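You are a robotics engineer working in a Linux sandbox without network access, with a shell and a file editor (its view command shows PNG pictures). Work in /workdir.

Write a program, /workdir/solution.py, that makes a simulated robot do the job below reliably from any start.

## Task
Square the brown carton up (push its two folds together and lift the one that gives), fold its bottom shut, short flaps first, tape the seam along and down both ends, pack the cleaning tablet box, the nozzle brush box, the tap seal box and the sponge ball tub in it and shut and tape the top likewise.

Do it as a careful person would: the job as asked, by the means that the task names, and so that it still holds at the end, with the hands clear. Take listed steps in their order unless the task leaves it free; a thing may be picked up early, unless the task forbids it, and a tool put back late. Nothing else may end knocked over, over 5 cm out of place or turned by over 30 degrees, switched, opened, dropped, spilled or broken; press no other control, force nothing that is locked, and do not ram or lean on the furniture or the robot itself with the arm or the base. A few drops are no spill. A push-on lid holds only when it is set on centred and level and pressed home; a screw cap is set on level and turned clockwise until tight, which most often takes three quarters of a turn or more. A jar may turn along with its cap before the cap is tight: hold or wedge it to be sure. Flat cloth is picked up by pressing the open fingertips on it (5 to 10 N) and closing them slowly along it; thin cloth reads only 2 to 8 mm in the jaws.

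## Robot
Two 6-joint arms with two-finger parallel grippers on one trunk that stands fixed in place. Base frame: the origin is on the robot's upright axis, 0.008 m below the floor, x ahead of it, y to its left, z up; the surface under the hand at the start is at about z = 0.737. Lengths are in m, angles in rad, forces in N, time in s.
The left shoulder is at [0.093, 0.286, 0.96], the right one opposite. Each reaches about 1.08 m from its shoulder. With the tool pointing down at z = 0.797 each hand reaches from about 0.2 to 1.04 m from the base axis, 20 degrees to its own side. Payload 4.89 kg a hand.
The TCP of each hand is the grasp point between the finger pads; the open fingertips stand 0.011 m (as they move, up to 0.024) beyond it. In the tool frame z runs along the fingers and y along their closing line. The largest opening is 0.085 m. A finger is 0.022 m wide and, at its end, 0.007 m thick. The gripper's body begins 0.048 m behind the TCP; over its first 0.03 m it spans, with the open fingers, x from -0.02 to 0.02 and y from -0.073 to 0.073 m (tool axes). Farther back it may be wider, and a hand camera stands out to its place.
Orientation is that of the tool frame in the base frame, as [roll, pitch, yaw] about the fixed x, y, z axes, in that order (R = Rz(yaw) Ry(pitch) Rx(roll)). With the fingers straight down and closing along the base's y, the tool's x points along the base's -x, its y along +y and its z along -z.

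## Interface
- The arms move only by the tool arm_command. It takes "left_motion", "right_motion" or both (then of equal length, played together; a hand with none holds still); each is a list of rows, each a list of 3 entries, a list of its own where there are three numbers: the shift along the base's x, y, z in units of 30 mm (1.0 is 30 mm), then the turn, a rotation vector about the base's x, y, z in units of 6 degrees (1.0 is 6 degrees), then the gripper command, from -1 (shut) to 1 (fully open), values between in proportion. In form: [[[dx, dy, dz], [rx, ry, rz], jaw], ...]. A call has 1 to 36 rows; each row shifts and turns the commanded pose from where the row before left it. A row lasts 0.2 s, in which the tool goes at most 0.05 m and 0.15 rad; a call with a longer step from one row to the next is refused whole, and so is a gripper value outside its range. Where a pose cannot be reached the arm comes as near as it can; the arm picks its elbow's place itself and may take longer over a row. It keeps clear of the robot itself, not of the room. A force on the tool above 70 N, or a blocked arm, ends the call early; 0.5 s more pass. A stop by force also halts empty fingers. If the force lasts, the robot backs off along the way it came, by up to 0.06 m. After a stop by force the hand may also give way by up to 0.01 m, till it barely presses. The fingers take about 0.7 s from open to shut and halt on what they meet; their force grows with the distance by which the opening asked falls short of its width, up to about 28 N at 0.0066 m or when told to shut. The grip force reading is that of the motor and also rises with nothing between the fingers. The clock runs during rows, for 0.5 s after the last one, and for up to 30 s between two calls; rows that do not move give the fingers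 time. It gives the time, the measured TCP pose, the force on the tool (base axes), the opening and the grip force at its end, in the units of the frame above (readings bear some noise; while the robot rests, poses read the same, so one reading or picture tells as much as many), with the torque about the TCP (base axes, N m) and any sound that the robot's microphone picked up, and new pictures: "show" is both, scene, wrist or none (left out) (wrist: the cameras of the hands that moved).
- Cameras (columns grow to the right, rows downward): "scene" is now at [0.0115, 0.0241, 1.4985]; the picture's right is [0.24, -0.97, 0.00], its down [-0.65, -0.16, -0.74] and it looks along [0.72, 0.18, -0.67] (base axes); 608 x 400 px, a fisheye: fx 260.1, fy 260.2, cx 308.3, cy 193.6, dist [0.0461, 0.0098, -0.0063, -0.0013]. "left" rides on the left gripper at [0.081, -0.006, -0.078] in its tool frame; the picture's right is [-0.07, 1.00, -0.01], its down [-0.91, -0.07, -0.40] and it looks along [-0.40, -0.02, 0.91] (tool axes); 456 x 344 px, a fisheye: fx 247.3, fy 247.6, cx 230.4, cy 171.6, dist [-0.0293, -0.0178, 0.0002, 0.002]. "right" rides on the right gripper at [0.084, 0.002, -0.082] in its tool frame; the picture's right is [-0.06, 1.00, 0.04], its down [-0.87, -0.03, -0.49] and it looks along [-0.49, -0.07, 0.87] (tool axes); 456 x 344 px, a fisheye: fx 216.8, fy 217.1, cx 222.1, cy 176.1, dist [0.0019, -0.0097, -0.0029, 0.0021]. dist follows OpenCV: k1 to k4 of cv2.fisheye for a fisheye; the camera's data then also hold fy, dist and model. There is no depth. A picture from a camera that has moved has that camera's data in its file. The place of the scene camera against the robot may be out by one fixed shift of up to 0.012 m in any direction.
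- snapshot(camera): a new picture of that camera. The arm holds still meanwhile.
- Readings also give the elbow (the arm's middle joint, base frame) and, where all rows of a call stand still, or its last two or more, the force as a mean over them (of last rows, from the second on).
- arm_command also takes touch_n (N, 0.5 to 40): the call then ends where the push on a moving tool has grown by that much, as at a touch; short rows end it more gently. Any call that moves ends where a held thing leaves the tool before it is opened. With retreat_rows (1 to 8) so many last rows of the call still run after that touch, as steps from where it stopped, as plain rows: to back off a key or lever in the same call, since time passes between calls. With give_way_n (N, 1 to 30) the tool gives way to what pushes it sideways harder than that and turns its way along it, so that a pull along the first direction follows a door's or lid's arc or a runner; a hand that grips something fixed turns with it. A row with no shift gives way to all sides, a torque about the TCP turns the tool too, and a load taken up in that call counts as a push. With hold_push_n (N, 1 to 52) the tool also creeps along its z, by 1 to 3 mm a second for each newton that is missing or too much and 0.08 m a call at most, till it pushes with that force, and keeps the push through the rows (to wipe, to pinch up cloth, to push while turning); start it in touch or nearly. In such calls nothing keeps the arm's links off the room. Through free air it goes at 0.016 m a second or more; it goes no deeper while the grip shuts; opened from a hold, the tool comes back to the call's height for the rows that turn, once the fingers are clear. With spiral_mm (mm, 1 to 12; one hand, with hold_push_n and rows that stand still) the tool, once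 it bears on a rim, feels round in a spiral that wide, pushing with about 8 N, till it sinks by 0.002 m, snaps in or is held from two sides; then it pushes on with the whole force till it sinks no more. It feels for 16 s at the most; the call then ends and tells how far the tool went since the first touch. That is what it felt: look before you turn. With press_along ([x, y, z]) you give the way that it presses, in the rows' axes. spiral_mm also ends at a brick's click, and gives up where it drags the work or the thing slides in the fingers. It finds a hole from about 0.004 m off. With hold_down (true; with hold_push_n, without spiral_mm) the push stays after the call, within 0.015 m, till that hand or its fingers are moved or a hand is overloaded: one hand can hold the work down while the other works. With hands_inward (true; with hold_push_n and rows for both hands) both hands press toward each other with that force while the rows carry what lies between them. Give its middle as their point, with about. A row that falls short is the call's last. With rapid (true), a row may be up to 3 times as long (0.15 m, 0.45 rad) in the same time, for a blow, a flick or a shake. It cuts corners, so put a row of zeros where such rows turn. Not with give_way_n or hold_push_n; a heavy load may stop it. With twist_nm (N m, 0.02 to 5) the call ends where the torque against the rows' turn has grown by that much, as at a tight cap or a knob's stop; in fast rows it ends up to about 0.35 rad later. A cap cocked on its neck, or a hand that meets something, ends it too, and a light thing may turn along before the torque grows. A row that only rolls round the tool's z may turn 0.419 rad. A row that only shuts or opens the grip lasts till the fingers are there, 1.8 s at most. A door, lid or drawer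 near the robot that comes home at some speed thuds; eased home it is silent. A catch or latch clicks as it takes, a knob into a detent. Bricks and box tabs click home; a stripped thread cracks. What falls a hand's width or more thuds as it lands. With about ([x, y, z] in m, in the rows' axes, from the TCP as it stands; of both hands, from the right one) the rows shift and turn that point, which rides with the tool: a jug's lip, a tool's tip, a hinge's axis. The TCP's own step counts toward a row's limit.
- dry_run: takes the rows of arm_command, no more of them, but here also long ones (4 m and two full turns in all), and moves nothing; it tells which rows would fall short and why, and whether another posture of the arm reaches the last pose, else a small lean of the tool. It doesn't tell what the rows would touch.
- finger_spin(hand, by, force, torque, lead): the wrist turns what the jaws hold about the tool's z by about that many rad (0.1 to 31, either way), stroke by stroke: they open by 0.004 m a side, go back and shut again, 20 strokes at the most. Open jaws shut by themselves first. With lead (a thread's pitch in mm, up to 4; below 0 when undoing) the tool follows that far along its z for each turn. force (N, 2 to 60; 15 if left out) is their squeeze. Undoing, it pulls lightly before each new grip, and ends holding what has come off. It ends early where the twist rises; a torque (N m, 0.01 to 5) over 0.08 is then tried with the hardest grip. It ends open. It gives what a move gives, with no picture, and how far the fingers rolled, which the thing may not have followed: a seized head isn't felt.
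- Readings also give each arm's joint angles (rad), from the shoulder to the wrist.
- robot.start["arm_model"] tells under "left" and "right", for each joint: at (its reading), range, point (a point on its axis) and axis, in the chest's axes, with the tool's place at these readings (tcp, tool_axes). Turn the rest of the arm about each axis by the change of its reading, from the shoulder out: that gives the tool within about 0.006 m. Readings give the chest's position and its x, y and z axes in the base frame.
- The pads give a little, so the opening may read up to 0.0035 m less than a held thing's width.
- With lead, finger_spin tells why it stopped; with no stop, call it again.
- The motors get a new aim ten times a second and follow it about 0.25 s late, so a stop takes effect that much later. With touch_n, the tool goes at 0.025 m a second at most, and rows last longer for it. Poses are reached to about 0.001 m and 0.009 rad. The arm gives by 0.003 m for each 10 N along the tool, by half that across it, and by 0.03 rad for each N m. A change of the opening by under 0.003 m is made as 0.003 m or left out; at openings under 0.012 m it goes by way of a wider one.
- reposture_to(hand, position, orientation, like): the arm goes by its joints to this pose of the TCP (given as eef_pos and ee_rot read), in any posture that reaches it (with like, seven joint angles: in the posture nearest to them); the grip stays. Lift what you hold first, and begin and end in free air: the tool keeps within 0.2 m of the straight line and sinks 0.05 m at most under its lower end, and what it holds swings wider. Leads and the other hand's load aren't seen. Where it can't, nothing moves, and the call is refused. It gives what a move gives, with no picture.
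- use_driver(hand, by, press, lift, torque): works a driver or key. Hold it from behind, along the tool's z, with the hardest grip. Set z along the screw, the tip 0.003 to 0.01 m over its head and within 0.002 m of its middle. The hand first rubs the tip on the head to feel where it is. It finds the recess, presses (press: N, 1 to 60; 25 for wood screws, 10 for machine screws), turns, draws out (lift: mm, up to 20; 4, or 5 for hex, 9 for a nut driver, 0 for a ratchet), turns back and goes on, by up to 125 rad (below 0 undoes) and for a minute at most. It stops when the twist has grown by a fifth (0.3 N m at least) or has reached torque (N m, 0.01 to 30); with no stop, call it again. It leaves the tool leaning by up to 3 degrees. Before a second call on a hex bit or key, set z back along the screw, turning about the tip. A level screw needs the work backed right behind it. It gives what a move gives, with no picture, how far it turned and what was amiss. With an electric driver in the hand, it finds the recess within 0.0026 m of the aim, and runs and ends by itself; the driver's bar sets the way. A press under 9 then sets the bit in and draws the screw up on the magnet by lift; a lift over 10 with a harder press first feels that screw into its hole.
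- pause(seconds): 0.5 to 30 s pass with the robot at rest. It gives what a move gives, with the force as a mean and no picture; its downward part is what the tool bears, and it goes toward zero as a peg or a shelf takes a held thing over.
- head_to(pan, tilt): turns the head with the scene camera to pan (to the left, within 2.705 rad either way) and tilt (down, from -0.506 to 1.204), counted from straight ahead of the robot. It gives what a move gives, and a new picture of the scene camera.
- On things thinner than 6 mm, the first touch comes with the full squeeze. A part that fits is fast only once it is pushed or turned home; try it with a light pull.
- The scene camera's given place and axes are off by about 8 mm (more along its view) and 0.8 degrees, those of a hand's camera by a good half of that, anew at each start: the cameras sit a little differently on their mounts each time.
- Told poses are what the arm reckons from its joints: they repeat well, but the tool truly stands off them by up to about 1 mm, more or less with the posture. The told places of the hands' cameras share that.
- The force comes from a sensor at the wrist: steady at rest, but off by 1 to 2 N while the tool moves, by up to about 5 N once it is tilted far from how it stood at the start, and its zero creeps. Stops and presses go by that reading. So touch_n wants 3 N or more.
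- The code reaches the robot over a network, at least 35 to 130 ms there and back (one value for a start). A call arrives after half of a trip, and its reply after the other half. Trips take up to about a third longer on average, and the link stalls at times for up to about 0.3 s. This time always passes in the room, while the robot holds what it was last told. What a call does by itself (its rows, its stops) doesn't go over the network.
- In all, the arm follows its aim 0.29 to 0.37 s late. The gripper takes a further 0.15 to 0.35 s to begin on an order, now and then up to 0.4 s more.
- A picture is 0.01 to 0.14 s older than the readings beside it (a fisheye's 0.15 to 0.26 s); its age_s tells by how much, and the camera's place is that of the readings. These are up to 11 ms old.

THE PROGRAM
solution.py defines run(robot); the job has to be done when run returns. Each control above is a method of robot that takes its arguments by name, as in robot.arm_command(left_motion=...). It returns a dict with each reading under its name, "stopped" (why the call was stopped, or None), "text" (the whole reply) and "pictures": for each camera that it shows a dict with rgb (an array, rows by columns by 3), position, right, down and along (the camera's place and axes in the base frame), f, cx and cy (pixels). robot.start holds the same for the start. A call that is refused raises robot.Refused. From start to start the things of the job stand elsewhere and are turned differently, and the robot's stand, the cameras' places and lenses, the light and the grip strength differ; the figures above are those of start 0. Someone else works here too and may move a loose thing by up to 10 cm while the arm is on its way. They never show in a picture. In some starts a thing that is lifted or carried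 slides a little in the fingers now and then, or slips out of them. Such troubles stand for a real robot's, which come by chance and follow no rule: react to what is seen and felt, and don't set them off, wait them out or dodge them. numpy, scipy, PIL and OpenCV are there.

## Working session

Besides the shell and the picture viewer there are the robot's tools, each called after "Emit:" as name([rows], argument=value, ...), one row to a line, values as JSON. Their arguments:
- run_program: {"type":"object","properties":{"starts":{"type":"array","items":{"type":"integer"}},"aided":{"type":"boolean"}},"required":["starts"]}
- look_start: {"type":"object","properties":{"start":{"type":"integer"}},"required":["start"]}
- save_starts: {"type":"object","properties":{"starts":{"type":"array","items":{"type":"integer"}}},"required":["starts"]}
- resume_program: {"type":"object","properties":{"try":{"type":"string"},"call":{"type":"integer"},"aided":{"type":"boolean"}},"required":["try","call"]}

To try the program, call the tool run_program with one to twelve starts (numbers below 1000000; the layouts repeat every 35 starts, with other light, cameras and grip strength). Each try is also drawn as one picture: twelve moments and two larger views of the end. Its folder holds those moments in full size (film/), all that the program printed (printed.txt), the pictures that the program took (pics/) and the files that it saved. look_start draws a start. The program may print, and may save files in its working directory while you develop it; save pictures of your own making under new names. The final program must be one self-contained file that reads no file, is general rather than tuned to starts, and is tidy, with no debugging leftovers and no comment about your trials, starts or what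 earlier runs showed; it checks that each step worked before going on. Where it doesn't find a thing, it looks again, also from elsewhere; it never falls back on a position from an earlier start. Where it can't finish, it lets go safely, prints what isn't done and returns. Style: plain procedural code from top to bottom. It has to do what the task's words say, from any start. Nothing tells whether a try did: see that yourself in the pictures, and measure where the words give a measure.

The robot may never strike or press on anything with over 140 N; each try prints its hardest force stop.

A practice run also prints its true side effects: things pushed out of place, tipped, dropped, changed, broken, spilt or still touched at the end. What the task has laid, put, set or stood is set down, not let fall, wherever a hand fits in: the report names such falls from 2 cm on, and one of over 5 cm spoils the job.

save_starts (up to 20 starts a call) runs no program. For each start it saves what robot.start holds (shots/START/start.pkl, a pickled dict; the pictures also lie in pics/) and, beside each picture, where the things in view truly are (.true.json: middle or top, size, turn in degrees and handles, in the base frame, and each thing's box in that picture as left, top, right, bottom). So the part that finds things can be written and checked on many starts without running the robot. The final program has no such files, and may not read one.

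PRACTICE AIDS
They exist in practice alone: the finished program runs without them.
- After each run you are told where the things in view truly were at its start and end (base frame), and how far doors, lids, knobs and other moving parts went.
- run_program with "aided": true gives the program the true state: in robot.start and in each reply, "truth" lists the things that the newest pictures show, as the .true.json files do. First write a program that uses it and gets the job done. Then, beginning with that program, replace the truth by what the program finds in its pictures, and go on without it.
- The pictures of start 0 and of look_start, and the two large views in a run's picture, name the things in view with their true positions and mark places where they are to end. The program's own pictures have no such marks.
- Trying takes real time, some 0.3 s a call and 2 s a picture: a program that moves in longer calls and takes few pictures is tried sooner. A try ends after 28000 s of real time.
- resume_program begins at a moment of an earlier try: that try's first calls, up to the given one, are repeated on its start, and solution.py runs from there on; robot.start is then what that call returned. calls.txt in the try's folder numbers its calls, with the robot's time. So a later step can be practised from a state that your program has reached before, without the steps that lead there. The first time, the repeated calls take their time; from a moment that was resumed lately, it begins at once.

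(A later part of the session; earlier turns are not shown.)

```bash
cd /workdir && ls -la src dev && wc -l src/*.py
```

```text
dev:
total 9460
drwxr-xr-x 2 agent agent    4096 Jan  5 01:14 .
drwxr-xr-x 9 agent agent    4096 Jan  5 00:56 ..
-rw-r--r-- 1 agent agent    1590 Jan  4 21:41 cam.py
-rw-r--r-- 1 agent agent   11862 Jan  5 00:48 dbg.py
-rw-r--r-- 1 agent agent    1354 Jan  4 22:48 e1.py
-rw-r--r-- 1 agent agent     564 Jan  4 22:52 e2.py
-rw-r--r-- 1 agent agent     993 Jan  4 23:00 e3.py
-rw-r--r-- 1 agent agent    1784 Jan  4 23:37 e4.py
-rw-r--r-- 1 agent agent    1390 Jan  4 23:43 e5.py
-rw-r--r-- 1 agent agent     911 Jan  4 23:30 e6.py
-rw-r--r-- 1 agent agent    1358 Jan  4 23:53 e7.py
-rw-r--r-- 1 agent agent    1433 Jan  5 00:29 e8.py
-rw-r--r-- 1 agent agent     651 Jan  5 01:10 e9.py
-rw-r--r-- 1 agent agent    2197 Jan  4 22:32 e_open.py
-rw-r--r-- 1 agent agent    2505 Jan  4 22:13 e_square.py
-rw-r--r-- 1 agent agent    2307 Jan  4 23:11 fake.py
-rwxr-xr-x 1 agent agent     219 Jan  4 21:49 last.sh
-rw-r--r-- 1 agent agent    2195 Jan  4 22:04 lay.py
-rw-r--r-- 1 agent agent  129625 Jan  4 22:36 layouts.png
-rw-r--r-- 1 agent agent    1753 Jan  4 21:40 lib0.py
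-rw-r--r-- 1 agent agent 2998248 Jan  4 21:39 m0.png
-rw-r--r-- 1 agent agent 2849892 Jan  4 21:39 m1.png
-rw-r--r-- 1 agent agent 2572833 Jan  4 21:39 m2.png
-rwxr-xr-x 1 agent agent     178 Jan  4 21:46 mk.sh
-rw-r--r-- 1 agent agent     418 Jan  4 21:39 mont.py
-rw-r--r-- 1 agent agent     333 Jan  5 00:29 off.py
-rw-r--r-- 1 agent agent    2830 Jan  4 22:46 old_turn.py
-rw-r--r-- 1 agent agent    2147 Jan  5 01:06 old_upright.py
-rw-r--r-- 1 agent agent     567 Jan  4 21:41 pics.py
-rw-r--r-- 1 agent agent    3148 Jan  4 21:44 room.py
-rw-r--r-- 1 agent agent     175 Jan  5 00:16 rw.py
-rwxr-xr-x 1 agent agent     527 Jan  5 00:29 st.sh
-rw-r--r-- 1 agent agent    4327 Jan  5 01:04 state.py
-rw-r--r-- 1 agent agent    1508 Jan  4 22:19 t1.py
-rw-r--r-- 1 agent agent    1236 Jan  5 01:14 t10.py
-rw-r--r-- 1 agent agent     723 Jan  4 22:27 t2.py
-rw-r--r-- 1 agent agent    1618 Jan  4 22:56 t3.py
-rw-r--r-- 1 agent agent    1438 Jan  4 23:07 t4.py
-rw-r--r-- 1 agent agent    1047 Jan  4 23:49 t5.py
-rw-r--r-- 1 agent agent     110 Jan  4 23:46 t6.py
-rw-r--r-- 1 agent agent     133 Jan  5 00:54 t7.py
-rw-r--r-- 1 agent agent     678 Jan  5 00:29 t8.py
-rw-r--r-- 1 agent agent     785 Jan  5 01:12 t9.py
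-rw-r--r-- 1 agent agent    2727 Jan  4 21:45 tables.json
-rw-r--r-- 1 agent agent  943426 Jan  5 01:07 v.png
-rw-r--r-- 1 agent agent    4663 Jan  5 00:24 x.py

src:
total 76
drwxr-xr-x 2 agent agent  4096 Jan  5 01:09 .
drwxr-xr-x 9 agent agent  4096 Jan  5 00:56 ..
-rw-r--r-- 1 agent agent 11066 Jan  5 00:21 a_core.py
-rw-r--r-- 1 agent agent  4906 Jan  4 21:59 b_vision.py
-rw-r--r-- 1 agent agent 12970 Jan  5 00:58 c_plan.py
-rw-r--r-- 1 agent agent  1100 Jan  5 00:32 c_view.py
-rw-r--r-- 1 agent agent  2606 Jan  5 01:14 d_carry.py
-rw-r--r-- 1 agent agent  3086 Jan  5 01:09 e_turn.py
-rw-r--r-- 1 agent agent  5299 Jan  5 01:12 f_fold.py
-rw-r--r-- 1 agent agent  7807 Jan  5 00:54 g_tape.py
-rw-r--r-- 1 agent agent  1299 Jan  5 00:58 i_pack.py
  276 src/a_core.py
  105 src/b_vision.py
  257 src/c_plan.py
   18 src/c_view.py
   58 src/d_carry.py
   54 src/e_turn.py
   92 src/f_fold.py
  136 src/g_tape.py
   25 src/i_pack.py
 1021 total
```

```bash
cd /workdir && cat src/a_core.py src/b_vision.py
```

```text
import math
from contextlib import contextmanager

import cv2
import numpy as np
from scipy.optimize import least_squares, minimize
from scipy.spatial.transform import Rotation

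HANDS = ("left", "right")
SIDE = {"left": -1, "right": 1}
X, Y, Z = np.eye(3)
OPEN = 0.085

# What the program knows as it goes: the robot, its last readings and aims, and the things found.
now = {}


# ---------------------------------------------------------------- geometry

def vec(*values):
    return np.array(values, float)


def unit(v):
    return np.asarray(v, float) / np.linalg.norm(v, axis=-1, keepdims=True)


def shift(*offset):
    """The 4x4 shift by a vector or by x, y and z. Like turn, it gives an array of poses for an array of values."""
    offset = np.stack(np.broadcast_arrays(*offset), -1) if len(offset) == 3 else np.asarray(offset[0], float)
    pose = np.zeros(offset.shape[:-1] + (4, 4)) + np.eye(4)
    pose[..., :3, 3] = offset
    return pose


def turn(axis, degrees):
    """The 4x4 turn about an axis."""
    x, y, z = unit(axis)
    cross = np.array([[0, -z, y, 0], [z, 0, -x, 0], [-y, x, 0, 0], [0, 0, 0, 0]])
    angle = np.radians(degrees)[..., None, None]
    return np.eye(4) + np.sin(angle) * cross + (1 - np.cos(angle)) * (cross @ cross)


def sin(degrees):
    return np.sin(np.radians(degrees))


def cos(degrees):
    return np.cos(np.radians(degrees))


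def frame(point, z_axis, x_hint):
    """The pose at a point with this z axis and with its x axis as near to the hint as may be."""
    z = unit(z_axis)
    x = unit(x_hint - z * np.dot(x_hint, z))
    pose = shift(point)
    pose[:3, :3] = np.column_stack([x, np.cross(z, x), z])
    return pose


def inverse(pose):
    return np.linalg.inv(pose)


def apply(pose, points):
    """Points given in a frame, or in each of an array of frames, as seen from outside it."""
    points = np.asarray(points, float)
    return points @ np.swapaxes(pose[..., :3, :3], -1, -2) + (pose[..., None, :3, 3] if points.ndim > 1 else pose[..., :3, 3])


def heading(direction):
    return math.degrees(math.atan2(direction[1], direction[0]))


def wrap(degrees, period=360):
    return (degrees + period / 2) % period - period / 2


def step_between(a, b):
    """The shift and the rotation vector, in base axes, from one pose to another."""
    return b[:3, 3] - a[:3, 3], Rotation.from_matrix(b[:3, :3] @ a[:3, :3].T).as_rotvec()


def stepped(pose, offset, rotation):
    moved = shift(pose[:3, 3] + offset)
    moved[:3, :3] = Rotation.from_rotvec(rotation).as_matrix() @ pose[:3, :3]
    return moved


def blend(a, b, share):
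    offset, rotation = step_between(a, b)
    return stepped(a, offset * share, rotation * share)


# ---------------------------------------------------------------- arm model
# The right arm is the mirror image of the left one, so both are worked out as a left arm.

ARM_FOOT = vec(0.06, 0.42, 0.9602)
UPPER_ARM, FOREARM, WRIST_ASIDE, WRIST_AHEAD, WRIST_TO_TCP = 0.425, 0.392, 0.134, 0.1, 0.242
JOINT_LOW = vec(-2.967, -1.658, 0.035, -1.152, -2.65, -3.054)
JOINT_HIGH = vec(2.967, 1.955, 2.72, 4.765, 2.65, 3.054)


def mirror_of(hand):
    return vec(1, 1 if hand == "left" else -1, 1)


def solve_joints(hand, poses, wrist=1):
    """Joint angles (elbow up) for an array of tool poses, and how much reach is left at each."""
    m = mirror_of(hand)
    axes = poses[:, :3, :3] * m[:, None] * m
    centre = poses[:, :3, 3] * m - WRIST_TO_TCP * axes[:, :, 2] - ARM_FOOT
    radius = np.hypot(centre[:, 0], centre[:, 1])
    aside = np.arcsin(np.minimum(WRIST_ASIDE / radius, 1))
    swing = np.arctan2(centre[:, 1], centre[:, 0]) + aside
    c, s = np.cos(swing)[:, None], np.sin(swing)[:, None]
    axes = axes * vec(-1, 1, -1)
    ahead, left, up = c * axes[:, 0] + s * axes[:, 1], c * axes[:, 1] - s * axes[:, 0], axes[:, 2]
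    pitch = np.arctan2(wrist * ahead[:, 2], wrist * up[:, 2])
    out = radius * np.cos(aside) - WRIST_AHEAD * np.cos(pitch)
    high = centre[:, 2] + WRIST_AHEAD * np.sin(pitch)
    span = np.hypot(out, high)
    elbow = np.arccos(np.clip((span ** 2 - UPPER_ARM ** 2 - FOREARM ** 2) / (2 * UPPER_ARM * FOREARM), -1, 1))
    lift = np.arctan2(out, high) - np.arctan2(FOREARM * np.sin(elbow), UPPER_ARM + FOREARM * np.cos(elbow))
    joints = np.column_stack([-swing, lift, elbow, (lift + elbow - pitch + 1.33) % (2 * np.pi) - 1.33,
                              wrist * np.arccos(np.clip(left[:, 2], -1, 1)),
                              np.arctan2(wrist * left[:, 0], wrist * left[:, 1])])
    return joints, np.minimum(UPPER_ARM + FOREARM - span, radius - WRIST_ASIDE - 0.02)


def arm_skeleton(joints):
    """Directions and joint places of a left arm, for an array of joint angles."""
    q = joints[:, :, None]
    ahead = np.cos(q[:, 0]) * X - np.sin(q[:, 0]) * Y
    inward = np.cross(ahead, Z)
    elbow = ARM_FOOT + UPPER_ARM * (np.sin(q[:, 1]) * ahead + np.cos(q[:, 1]) * Z)
    slope = q[:, 1] + q[:, 2]
    wrist = elbow + FOREARM * (np.sin(slope) * ahead + np.cos(slope) * Z)
    link = np.cos(slope - q[:, 3]) * ahead - np.sin(slope - q[:, 3]) * Z
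    tool = np.cos(q[:, 4]) * inward + np.sin(q[:, 4]) * np.cross(link, inward)
    knuckle = wrist + WRIST_ASIDE * inward
    return inward, link, tool, elbow, wrist, knuckle, knuckle + WRIST_AHEAD * link


def tool_poses(hand, joints):
    _, link, tool, _, _, _, centre = arm_skeleton(joints)
    roll = joints[:, 5:]
    x = np.sin(roll) * np.cross(tool, link) - np.cos(roll) * link
    m = mirror_of(hand)
    poses = np.tile(np.eye(4), (len(joints), 1, 1))
    poses[:, :3] = np.stack([x * m, np.cross(tool * m, x * m), tool * m, (centre + WRIST_TO_TCP * tool) * m], -1)
    return poses


def arm_balls(hand, joints):
    """Balls that cover the links, for an array of joint angles: their middles and their radii."""
    inward, link, tool, elbow, wrist, knuckle, centre = arm_skeleton(joints)
    rods = [(ARM_FOOT + 0.14 * inward, elbow + 0.14 * inward, 0.06, 8),
            (elbow - 0.005 * inward, elbow + 0.09 * inward, 0.06, 3),
            (elbow + 0.007 * inward, wrist + 0.007 * inward, 0.043, 11),
            (wrist - 0.028 * inward, knuckle, 0.045, 5),
            (knuckle - 0.02 * link, centre, 0.043, 4),
            (centre - 0.025 * tool, centre + 0.13 * tool, 0.043, 5)]
    middles = [a + (b - a) * share for a, b, _, count in rods for share in np.linspace(0, 1, count)]
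    radii = [radius for _, _, radius, count in rods for _ in range(count)]
    return np.stack(middles, 1) * mirror_of(hand), np.array(radii)


def box_distance(points, pose, low, high):
    """Signed distance from points to a box that spans low..high in the given frame."""
    x, y, z = np.moveaxis(np.abs(apply(inverse(pose @ shift((high + low) / 2)), points)) - (high - low) / 2, -1, 0)
    outside = np.sqrt(np.maximum(x, 0) ** 2 + np.maximum(y, 0) ** 2 + np.maximum(z, 0) ** 2)
    return outside + np.minimum(np.maximum(np.maximum(x, y), z), 0)


# ---------------------------------------------------------------- moving

def begin(robot):
    now.clear()
    now.update(robot=robot, reading=robot.start, aim={}, gap={}, load=dict.fromkeys(HANDS), things={})
    for hand in HANDS:
        now["aim"][hand] = measured(hand)
        now["gap"][hand] = min(opening(hand), OPEN)


def measured(hand):
    pose = shift(now["reading"][hand + "_eef_pos"])
    pose[:3, :3] = Rotation.from_euler("xyz", now["reading"][hand + "_ee_rot"]).as_matrix()
    return pose


def aim(hand):
    return now["aim"][hand].copy()


def force(hand):
    return vec(*now["reading"][hand + "_wrist_force"])


def opening(hand):
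    return now["reading"][hand + "_gripper_width"]


def joints_of(hand):
    return np.delete(vec(*now["reading"][hand + "_joint angles"]), 2)


def fill_in(starts, routes, stride, swing):
    """Splits the routes of one or both hands into equally many small steps."""
    steps = {hand: [] for hand in routes}
    last = dict(starts)
    for index in range(max(len(route) for route in routes.values())):
        goals = {hand: route[min(index, len(route) - 1)] for hand, route in routes.items()}
        legs = {hand: step_between(last[hand], goals[hand]) for hand in routes}
        length = max(max(np.linalg.norm(offset) / stride, np.linalg.norm(rotation) / swing)
                     for offset, rotation in legs.values())
        count = max(1, math.ceil(length - 1e-6))
        for hand, (offset, rotation) in legs.items():
            steps[hand] += [stepped(last[hand], offset * k / count, rotation * k / count) for k in range(1, count + 1)]
        last.update(goals)
    return steps


def play(routes, speed=0.2, spin=0.65, **options):
    """Moves the hands through their poses (speed in m/s, spin in rad/s). Returns why it stopped, or None."""
    steps = fill_in(now["aim"], routes, speed * 0.2, spin * 0.2)
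    first = 0
    while first < len(next(iter(steps.values()))):
        motions = {}
        for hand, poses in steps.items():
            rows = motions[hand + "_motion"] = []
            for pose in poses[first:first + 36]:
                offset, rotation = step_between(now["aim"][hand], pose)
                rows.append([(offset / 0.03).tolist(), (np.degrees(rotation) / 6).tolist(),
                             float(2 * now["gap"][hand] / OPEN - 1)])
                now["aim"][hand] = pose
        now["reading"] = now["robot"].arm_command(**motions, **options)
        why = now["reading"]["stopped"] or ("out of reach" if "out of reach" in now["reading"]["text"] else None)
        if why:
            for hand in steps if "as much as was asked" in why else HANDS:
                now["aim"][hand] = measured(hand)
            if "left the tool" not in why or any(now["load"][hand] for hand in steps):
                return why
            hand = next(iter(steps))
            first += np.abs(np.array(steps[hand][first:first + 36]) - aim(hand)).sum((1, 2)).argmin()
            return play({hand: poses[first:] for hand, poses in steps.items()}, speed, spin, **options)
        first += 36
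    return None


def set_gaps(**gaps):
    """Opens or shuts the jaws to these widths and waits for them."""
    now["gap"].update(gaps)
    play({hand: [aim(hand)] * 3 for hand in gaps})


def feel(hand):
    """The force on the resting hand, as a mean over a moment."""
    now["reading"] = now["robot"].pause(seconds=0.5)
    return force(hand)


def press(hand, direction, newtons, give, free, reach):
    """Edges the hand along a direction till it pushes with that force. Returns how far it went.

    Give is how far hand and work yield for each newton, and free is the force that the hand felt before it touched."""
    gone = 0.0
    for _ in range(8):
        missing = newtons - (free - feel(hand)) @ direction
        if abs(missing) < 0.25 * newtons:
            return gone
        gone += missing * give
        if abs(gone) > reach:
            break
        play({hand: [shift(missing * give * direction) @ aim(hand)]}, speed=0.03)
    raise RuntimeError(f"the {hand} hand does not feel the carton where it should be")


# ---------------------------------------------------------------- cameras

def lens_gain(picture, angle):
    k, square = picture["dist"], angle * angle
    return 1 + square * (k[0] + square * (k[1] + square * (k[2] + square * k[3])))


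def project(picture, points):
    """Pixel positions of points given in the base frame."""
    offset = np.asarray(points, float) - picture["position"]
    x, y = offset @ picture["right"], offset @ picture["down"]
    radius = np.hypot(x, y) + 1e-12
    angle = np.arctan2(radius, offset @ picture["along"])
    scale = np.where(angle < 1.3, angle * lens_gain(picture, angle), 9) / radius
    return np.stack([picture["cx"] + picture["f"] * scale * x, picture["cy"] + picture["fy"] * scale * y], -1)


def rays(picture, pixels):
    pixels = np.asarray(pixels, float)
    x = (pixels[..., :1] - picture["cx"]) / picture["f"]
    y = (pixels[..., 1:] - picture["cy"]) / picture["fy"]
    angle = radius = np.hypot(x, y) + 1e-12
    for _ in range(8):
        angle = radius / lens_gain(picture, np.minimum(angle, 1.4))
    return np.sin(angle) / radius * (x * picture["right"] + y * picture["down"]) + np.cos(angle) * picture["along"]


def on_level(picture, pixels, height):
    """Where the rays through these pixels meet a level plane."""
    directions = rays(picture, pixels)
    return picture["position"] + directions * (height - picture["position"][2]) / directions[..., 2:]


def sample(image, pixels):
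    pixels = pixels.astype(np.float32)
    return cv2.remap(image, pixels[..., 0], pixels[..., 1], cv2.INTER_LINEAR)


def colour_slopes(picture, blur):
    lab = cv2.cvtColor(picture["rgb"], cv2.COLOR_RGB2LAB) * np.float32([1, 2, 2])
    lab = cv2.GaussianBlur(lab, (0, 0), blur) * (blur / 8)
    return cv2.Sobel(lab, -1, 1, 0), cv2.Sobel(lab, -1, 0, 1)


def edge_points(edges, spacing):
    """Points along straight edges, and the direction of the edge at each."""
    points, directions = [], []
    for a, b in np.asarray(edges, float):
        count = max(2, round(np.linalg.norm(b - a) / spacing))
        points += [a + (b - a) * (k + 0.5) / count for k in range(count)]
        directions += [unit(b - a)] * count
    return np.array(points), np.array(directions)


def edge_strength(picture, slopes, points, directions):
    """How clearly (0 to 1) the picture shows an edge of that direction at each point of a 2D array of points."""
    pixels = project(picture, points)
    tangent = project(picture, points + 0.003 * directions) - pixels
    tangent /= np.linalg.norm(tangent, axis=-1, keepdims=True) + 1e-9
    gx, gy = (sample(slope, pixels) for slope in slopes)
    across = np.linalg.norm(gx * tangent[..., 1:] - gy * tangent[..., :1], axis=-1)
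    along = np.linalg.norm(gx * tangent[..., :1] + gy * tangent[..., 1:], axis=-1)
    return np.maximum(across - 2 * along, 0) / (across + 5)


# ---------------------------------------------------------------- the room
# Table frame: the origin is the near right corner of its top, x runs to the back and y to the left.

TABLE_DEPTH, TABLE_WIDTH, TABLE_HEIGHT = 0.80, 0.84, 0.731
PARTITION_LOW, PARTITION_HIGH = vec(0.28, -0.14, -0.7), vec(1.2, -0.025, 0.64)


def room_edges():
    (x0, y0, _), (x1, y1, top) = PARTITION_LOW, PARTITION_HIGH
    return [((0, 0, 0), (0, TABLE_WIDTH, 0)), ((0, 0, 0), (0.45, 0, 0)),
            ((0, TABLE_WIDTH, 0), (TABLE_DEPTH, TABLE_WIDTH, 0)), ((TABLE_DEPTH, 0, 0), (TABLE_DEPTH, TABLE_WIDTH, 0)),
            ((x0, y0, 0), (x0, y0, top)), ((x0, y1, 0), (x0, y1, top)), ((x0, y0, top), (x0, y1, top)),
            ((x0, y0, top), (0.6, y0, top)), ((x0, y1, top), (0.6, y1, top))]


def find_table(picture, height):
    """Fits the edges of the table and of the partition beside it. Returns the table frame and how well it fits."""
    points, directions = edge_points(room_edges(), 0.02)
    corners = np.array([(x, y, height) for x in np.arange(0.05, 0.65, 0.025) for y in np.arange(-0.6, 0.25, 0.025)])
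    slopes, guesses = colour_slopes(picture, 3.0), []
    for yaw in np.arange(-80, 30, 2.5):
        spun = turn(Z, yaw)
        scores = edge_strength(picture, slopes, apply(spun, points[::2]) + corners[:, None],
                               apply(spun, directions[::2])).mean(1)
        guesses.append((scores.max(), vec(*corners[scores.argmax(), :2], yaw / 60)))
    slopes = colour_slopes(picture, 1.2)

    def pose_of(v):
        return shift(v[0], v[1], height) @ turn(Z, 60 * v[2])

    def misfit(v):
        pose = pose_of(v)
        return -edge_strength(picture, slopes, apply(pose, points)[None], directions @ pose[:3, :3].T).mean()

    fits = [minimize(misfit, v, method="Nelder-Mead", options={"initial_simplex": np.vstack([v, v + 0.012 * np.eye(3)]), "xatol": 3e-4})
            for _, v in sorted(guesses, key=lambda guess: -guess[0])[:6]]
    best = min(fits, key=lambda fit: fit.fun)
    return pose_of(best.x), -best.fun
```

```bash
cd /workdir && cat src/c_plan.py src/c_view.py src/d_carry.py
```

```text
# ---------------------------------------------------------------- keeping clear

ARM_BALLS, HAND_BALLS = 36, 13
ROOM_WANTED, ROOM_NEEDED = 0.04, 0.01
EITHER = (-1, 1, 1)


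def hand_balls(gap):
    """Balls that cover the gripper and its camera, in the tool frame: rows of x, y, z and radius."""
    tip, half = fingertip(gap), gap / 2
    side = [(half + 0.002, tip - 0.009, 0.009), (half + 0.004, tip - 0.026, 0.011), (half + 0.014, tip - 0.05, 0.018),
            (0.05 + 0.1 * gap, -0.065 - 0.2 * gap, 0.016), (0.034 + 0.3 * gap, -0.048 - 0.15 * gap, 0.016)]
    return np.array([(0, sign * y, z, r) for y, z, r in side for sign in (1, -1)]
                    + [(0, 0, -0.088, 0.04), (0.086, 0, -0.09, 0.024), (0.055, 0, -0.105, 0.015)])


def fingertip(gap):
    """How far the fingertips stand beyond the TCP at this opening."""
    return math.sqrt(0.05715 ** 2 - (gap / 2 - 0.0054) ** 2) - 0.0327


def body_balls(hand, poses, joints, gap, load=None):
    """The balls of arm, hand and load; a load is its pose in the tool frame and its own balls."""
    parts = [(poses, hand_balls(gap))] + ([(poses @ load[0], load[1])] if load else [])
    middles, radii = zip(arm_balls(hand, joints), *[(apply(pose, balls[:, :3]), balls[:, 3]) for pose, balls in parts])
    return np.concatenate(middles, 1), np.concatenate(radii)


def furniture():
    """The fixed things as boxes: frame, low corner, high corner."""
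    table = now["table"]
    return [(table, vec(0, 0, -0.05), vec(TABLE_DEPTH, TABLE_WIDTH, 0)),
            (table, PARTITION_LOW, PARTITION_HIGH),
            (table, vec(-2, TABLE_WIDTH + 0.02, -1), vec(2, 2, 2)),
            (np.eye(4), vec(-0.1, -0.55, 0.7), vec(0.165, 0.55, 0.795)),
            (np.eye(4), vec(-0.2, -0.08, 0.7), vec(-0.045, 0.08, 1.58)),
            (np.eye(4), vec(-0.15, -0.09, 1.465), vec(0.04, 0.09, 1.6))]


@contextmanager
def leaving_out(*names):
    """For a while these things, which the hands are to touch, are no obstacles."""
    taken = {name: now["things"].pop(name) for name in names if name in now["things"]}
    try:
        yield
    finally:
        now["things"].update(taken)


def other(hand):
    return HANDS[hand == "left"]


def standing_balls(hand):
    middles, radii = body_balls(hand, measured(hand)[None], joints_of(hand)[None], now["gap"][hand], now["load"][hand])
    return middles[0], radii


def loose_things():
    return [(pose, low, high) for pose, boxes in now["things"].values() for low, high in boxes]


def ball_distance(first, second):
    """For each posture, the distance of each ball of one set to the nearest of another."""
    (a, a_radii), (b, b_radii) = first, second
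    squares = (a ** 2).sum(-1)[..., None] + (b ** 2).sum(-1)[..., None, :] - 2 * a @ np.swapaxes(b, -1, -2)
    return (np.sqrt(np.abs(squares)) - b_radii).min(-1) - a_radii


def room_around(hand, balls, boxes):
    """For each posture, the distance of each ball to the boxes and to its own arm."""
    middles, radii = balls
    foot = np.broadcast_to((ARM_FOOT - np.outer([0, 0.1], Z)) * mirror_of(hand), (len(middles), 2, 3))
    trunk = np.concatenate([foot, middles[:, :20]], 1), np.concatenate([[0.07, 0.07], radii[:20]]) + 0.012
    room = np.min([box_distance(middles, *box) for box in boxes], 0) - radii
    room[:, 35:] = np.minimum(room[:, 35:], ball_distance((middles[:, 35:], radii[35:]), trunk))
    return room


def clearance(hand, joints, boxes, neighbour):
    balls = body_balls(hand, tool_poses(hand, joints), joints, now["gap"][hand], now["load"][hand])
    return np.minimum(room_around(hand, balls, boxes), ball_distance(balls, neighbour))


def rate(routes, gaps, loads=None, work=(), wrists=None):
    """The room to spare (m) at each moment of many candidate motions; routes hold the poses by candidate and moment.

    A hand may come closer to the things on the table than its arm, and its fingertips may touch table and work."""
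    spare, balls = {}, {}
    shape = np.broadcast_shapes(*[route.shape[:-2] for route in routes.values()])

    def listed(pose, *rest):
        return np.broadcast_to(pose, shape + (4, 4)).reshape(-1, 4, 4), *rest

    work = [listed(*box) for box in work]
    loads = {hand: listed(*load) for hand, load in (loads or {}).items()}
    for hand, route in routes.items():
        poses, = listed(route)
        wrist = np.broadcast_to((wrists or {}).get(hand, 1), shape)
        joints, reach = solve_joints(hand, poses, wrist.ravel())
        middles, radii = balls[hand] = body_balls(hand, poses, joints, gaps[hand], loads.get(hand))
        slim = np.where(np.arange(len(radii)) < ARM_BALLS, radii - 0.01, radii - 0.025)
        blunt = (radii > 0.012) & (np.arange(len(radii)) < ARM_BALLS + HAND_BALLS)
        spare[hand, "room"] = room_around(hand, balls[hand], furniture()[1:]).min(1)
        spare[hand, "shoulder"] = ball_distance(balls[hand], (ARM_FOOT[None] * mirror_of(other(hand)), 0.17)).min(1)
        spare[hand, "things"] = np.min([(box_distance(middles, *box) - slim).min(1) for box in loose_things()], 0)
        spare[hand, "work"] = np.min([(box_distance(middles[:, blunt], *box) - slim[blunt]).min(1) + 0.01
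                                      for box in [furniture()[0], *work]], 0)
        spare[hand, "reach"] = reach + 0.02
        spare[hand, "joints"] = 0.015 + 0.2 * np.minimum(joints - JOINT_LOW, JOINT_HIGH - joints).min(1)
        spare[hand, "wrist"] = 0.2 * np.abs(np.sin(joints[:, 4])) - 0.025
        leaps = np.abs(np.diff(joints.reshape(shape + (6,)), axis=1, prepend=joints[::shape[1], None])).max(-1)
        spare[hand, "leaps"] = 0.2 * (2 - leaps.ravel())
    if len(balls) == 2:
        spare["both", "arms"] = ball_distance(*balls.values()).min(1) + 0.005
    now["spare"] = now.get("spare", [])[-5:] + [spare]
    return np.min(list(spare.values()), 0).reshape(shape)


def choose(what, rating, **ranges):
    """Searches for the settings that leave most room. Each is (least, best liked, most), or EITHER for a sign.

    The rating takes each setting as a column of candidates."""
    low, liked, high = np.array(list(ranges.values()), float).T
    signs = np.array([span is EITHER for span in ranges.values()])
    chance = np.random.default_rng(0)

    def judge(tries):
        tries = np.where(signs, np.where(tries < 0, -1, 1), np.clip(tries, low, high))
        spare = rating(**{name: tries[:, [k]] for k, name in enumerate(ranges)})
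        short = np.maximum(ROOM_WANTED - spare, 0)
        return tries, short.max(1) + short.mean(1) + 0.003 * (((tries - liked) / (high - low)) ** 2).sum(1), spare.min(1)

    tries, costs, spare = judge(np.vstack([liked, chance.uniform(low, high, (70 * len(low), len(low)))]))
    for _ in range(5 + len(low)):
        best = costs.argsort()[:20]
        tries, costs, spare = tries[best], costs[best], spare[best]
        parent, a, b = chance.integers(0, [[10], [20], [20]], (3, 80))
        new = judge(tries[parent] + 0.55 * (tries[a] - tries[b]) + chance.normal(0, 0.03, (80, len(low))) * (high - low))
        tries, costs, spare = (np.concatenate(pair) for pair in zip((tries, costs, spare), new))
    if spare[costs.argmin()] < ROOM_NEEDED:
        raise RuntimeError(f"there is no room to {what}")
    return dict(zip(ranges, tries[costs.argmin()]))


def joint_line(a, b):
    count = math.ceil(np.abs((b - a) * vec(1, 1, 0.7, 0.45, 0.45, 0.3)).max() / 0.035)
    return np.linspace(a, b, count + 2)


def find_way(hand, start, goal, boxes, margin):
    """A chain of postures from start to goal that keeps the margin (two random trees, then short cuts), or None."""
    neighbour = standing_balls(other(hand))
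    ends = np.array([start, goal])
    room = clearance(hand, ends, boxes, neighbour) - 0.003
    spare = np.where(np.arange(room.shape[1]) < ARM_BALLS, room[:, :ARM_BALLS].min(1)[:, None], room.min(1)[:, None])
    if spare[1, 0] < 0:
        return None

    def free(a, b):
        line = joint_line(a, b)
        needed = (spare + 0.06 * np.abs(line[:, None] - ends).max(-1, keepdims=True)).min(1)
        slopes = np.cumsum(line[:, 1:4] * vec(1, 1, -1), 1) + vec(0, 0, np.pi / 2)
        return ((np.sin(slopes) @ vec(UPPER_ARM, FOREARM, WRIST_AHEAD) > 0.07).all()
                and (clearance(hand, line, boxes, neighbour) > np.minimum(needed, margin)).all())

    if free(start, goal):
        return [start, goal]
    chance = np.random.default_rng(0)
    low, high = JOINT_LOW + 0.1, JOINT_HIGH - 0.1
    low[2] = 0.4
    if start[4] > 0 and goal[4] > 0:
        low[4] = 0.25
    if start[4] < 0 and goal[4] < 0:
        high[4] = -0.25
    trees = [[[start]], [[goal]]]
    for attempt in range(1200):
        spread = 0.6 + attempt / 600
        target = chance.uniform(np.maximum(ends.min(0) - spread, low), np.minimum(ends.max(0) + spread, high))
        grown, waiting = trees[attempt % 2], trees[1 - attempt % 2]
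        branch = min(grown, key=lambda chain: np.linalg.norm(chain[-1] - target))
        target = branch[-1] + (target - branch[-1]) * min(1, chance.uniform(0.3, 1) / np.linalg.norm(target - branch[-1]))
        if not free(branch[-1], target):
            continue
        grown.append(branch + [target])
        partner = min(waiting, key=lambda chain: np.linalg.norm(chain[-1] - target))
        if free(target, partner[-1]):
            chain = (grown[-1] + partner[::-1])[::1 - 2 * (attempt % 2)]
            for _ in range(25):
                chain = [p for a, b in zip(chain, chain[1:]) for p in (a, (a + b) / 2)] + [goal] if len(chain) < 6 else chain
                first, last = sorted(chance.choice(len(chain), 2, replace=False))
                if free(chain[first], chain[last]):
                    chain = chain[:first + 1] + chain[last:]
            return chain
    return None


def travel(hand, pose, wrist=1, speed=0.24, spin=0.7):
    """Takes the hand to a pose through free air, round everything that is known."""
    start = joints_of(hand)
    goal, reach = solve_joints(hand, pose[None], wrist)
    if reach[0] < 0 or (goal < JOINT_LOW).any() or (goal > JOINT_HIGH).any():
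        raise RuntimeError(f"the {hand} hand cannot reach where it has to go")
    boxes = furniture() + loose_things()
    chain = find_way(hand, start, goal[0], boxes, 0.035) or find_way(hand, start, goal[0], boxes, 0.018)
    if chain is None:
        raise RuntimeError(f"the {hand} hand has no free way to where it has to go")
    postures = np.vstack([joint_line(a, b)[1:] for a, b in zip(chain, chain[1:])])
    straight = np.abs(postures[:, 4]) < 0.2
    for part in np.split(postures, np.flatnonzero(np.diff(straight)) + 1):
        poses = tool_poses(hand, part)
        why = play({hand: poses}, speed, spin) if abs(part[0, 4]) >= 0.2 else go_by_joints(hand, poses[-1], part[-1])
        if why:
            raise RuntimeError(f"the {hand} hand was held up: {why}")


def go_by_joints(hand, pose, joints):
    """Passes a straight wrist, where a pose does not tell the posture."""
    now["reading"] = now["robot"].reposture_to(
        hand=hand, position=pose[:3, 3].tolist(), orientation=Rotation.from_matrix(pose[:3, :3]).as_euler("xyz").tolist(),
        like=np.insert(joints, 2, 0).tolist())
    now["aim"][hand] = measured(hand) if now["reading"]["stopped"] else pose
    return now["reading"]["stopped"]


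def make_way(hand, poses, wrists=1):
    """Takes a hand that is not needed away from the table's middle and from these poses of the other hand."""
    def pose(azimuth, radius, height):
        return (shift(ARM_FOOT * mirror_of(hand)) @ turn(Z, SIDE[hand] * azimuth) @ shift(radius, 0, height)
                @ frame((0, 0, 0), -Z, SIDE[hand] * Y))

    def rating(parked):
        bench = (now["table"], vec(-0.1, 0.2, 0), vec(0.4, 0.65, 0.5))
        balls = body_balls(hand, parked[:, 0], solve_joints(hand, parked[:, 0])[0], now["gap"][hand])
        apart = ball_distance(balls, (middles.reshape(-1, 3), np.tile(radii, len(poses)))).min(1, keepdims=True)
        return np.hstack([0.005 + 0.35 * apart, rate({hand: parked}, now["gap"], work=[bench])])

    poses = np.array(poses)
    middles, radii = body_balls(other(hand), poses, solve_joints(other(hand), poses, np.array(wrists))[0], OPEN)
    if rating(aim(hand)[None, None]).min() < 0.03:
        travel(hand, pose(**choose("make way", lambda **settings: rating(pose(**settings)),
                                   azimuth=(-70, -10, 75), radius=(0.3, 0.36, 0.5), height=(0.05, 0.2, 0.42))))


def travel_both(goals):
    """Takes both hands to their poses, first the one whose goal the other arm is farther from."""
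    def room(hand):
        joints, _ = solve_joints(hand, goals[hand][None])
        return ball_distance(body_balls(hand, goals[hand][None], joints, now["gap"][hand]), standing_balls(other(hand))).min()

    first = max(HANDS, key=room)
    if room(first) < 0.025:
        make_way(other(first), [goals[first]])
    travel(first, goals[first])
    travel(other(first), goals[other(first)])


def go_and_view(hand, target, distance, bearing, elevation):
    """Points a hand's camera at a place. Distance, bearing and elevation are ranges for where it looks from."""
    def pose(distance, bearing, elevation, roll):
        camera = shift(target) @ turn(Z, bearing) @ turn(Y, -90 - elevation) @ turn(Z, roll) @ shift(0, 0, -distance)
        return camera @ turn(Y, 20) @ shift(-0.082, 0, 0.08)

    def rating(wrist, **settings):
        joints, _ = solve_joints(hand, pose(**settings)[:, 0], wrist[:, 0])
        return np.hstack([rate({hand: pose(**settings)}, now["gap"], wrists={hand: wrist}),
                          room_around(hand, body_balls(hand, pose(**settings)[:, 0], joints, OPEN), loose_things()).min(1)[:, None],
                          0.05 - 0.005 * np.linalg.norm(joints - joints_of(hand), axis=1, keepdims=True)])

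    chosen = choose("look", rating, wrist=EITHER, distance=distance, bearing=bearing, elevation=elevation, roll=(0, 180, 360))
    wrist = chosen.pop("wrist")
    make_way(other(hand), [pose(**chosen)], wrist)
    travel(hand, pose(**chosen), wrist)


# ---------------------------------------------------------------- carrying

STAND_OFF = shift(0, 0, -0.06)
STRAIGHT_UP = np.array([0.05 * Z])


def balls_for(low, high, radius):
    """A grid of balls that fills a box."""
    steps = [np.linspace(a + radius * 0.7, b - radius * 0.7, math.ceil((b - a) / radius / 2.6) + (b - a < 2.6 * radius))
             for a, b in zip(low, high)]
    middles = np.stack(np.meshgrid(*steps), -1).reshape(-1, 3)
    return np.column_stack([middles, np.full(len(middles), radius)])


def plan_move(name, grip_and_goal, gap, **ranges):
    """The hand, the grip, the goal and the two wrist postures that leave most room for moving a thing."""
    start = now["things"][name][0]

    def rate_hand(hand, wrists, grip, goal):
        routes = [place @ grip @ np.array([STAND_OFF, np.eye(4)]) for place in (start, goal)]
        first, last = (solve_joints(hand, route[:, 0], wrist[:, 0])[0] for route, wrist in zip(routes, wrists))
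        taking = rate({hand: routes[0]}, {hand: gap}, wrists={hand: wrists[0]})
        with leaving_out("carton"):
            putting = rate({hand: routes[1]}, {hand: gap}, wrists={hand: wrists[1]})
        return np.hstack([taking, putting, 0.05 - 0.006 * np.linalg.norm(last - first, axis=1, keepdims=True)])

    def rating(side, first, last, **settings):
        return np.where(side < 0, *[rate_hand(hand, (first, last), *grip_and_goal(**settings)) for hand in HANDS])

    with leaving_out(name):
        chosen = choose(f"move the {name}", rating, side=EITHER, first=EITHER, last=EITHER, **ranges)
    hand, wrists = HANDS[int(chosen.pop("side") > 0)], (chosen.pop("first"), chosen.pop("last"))
    grip, goal = grip_and_goal(**chosen)
    make_way(other(hand), [start @ grip @ STAND_OFF, goal @ grip @ STAND_OFF], wrists)
    return hand, grip, goal, wrists


def take(name, hand, grip, wrist, gap, balls, rise=STRAIGHT_UP):
    pose, boxes = now["things"][name]
    now["gap"][hand] = gap
    travel(hand, pose @ grip @ STAND_OFF, wrist)
    play({hand: [pose @ grip]}, speed=0.08)
    set_gaps(**{hand: 0})
    del now["things"][name]
    now["load"][hand] = inverse(grip), balls
    play({hand: shift(rise) @ pose @ grip}, speed=0.1)


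def put(name, hand, goal, wrist, gap, boxes, rise=STRAIGHT_UP):
    pose = goal @ inverse(now["load"][hand][0])
    travel(hand, shift(rise[-1]) @ pose, wrist, speed=0.2, spin=0.6)
    play({hand: [*shift(rise[-2::-1]) @ pose, pose]}, speed=0.05)
    now["load"][hand] = None
    set_gaps(**{hand: gap})
    play({hand: [pose @ STAND_OFF]}, speed=0.08)
    now["things"][name] = goal, boxes
```

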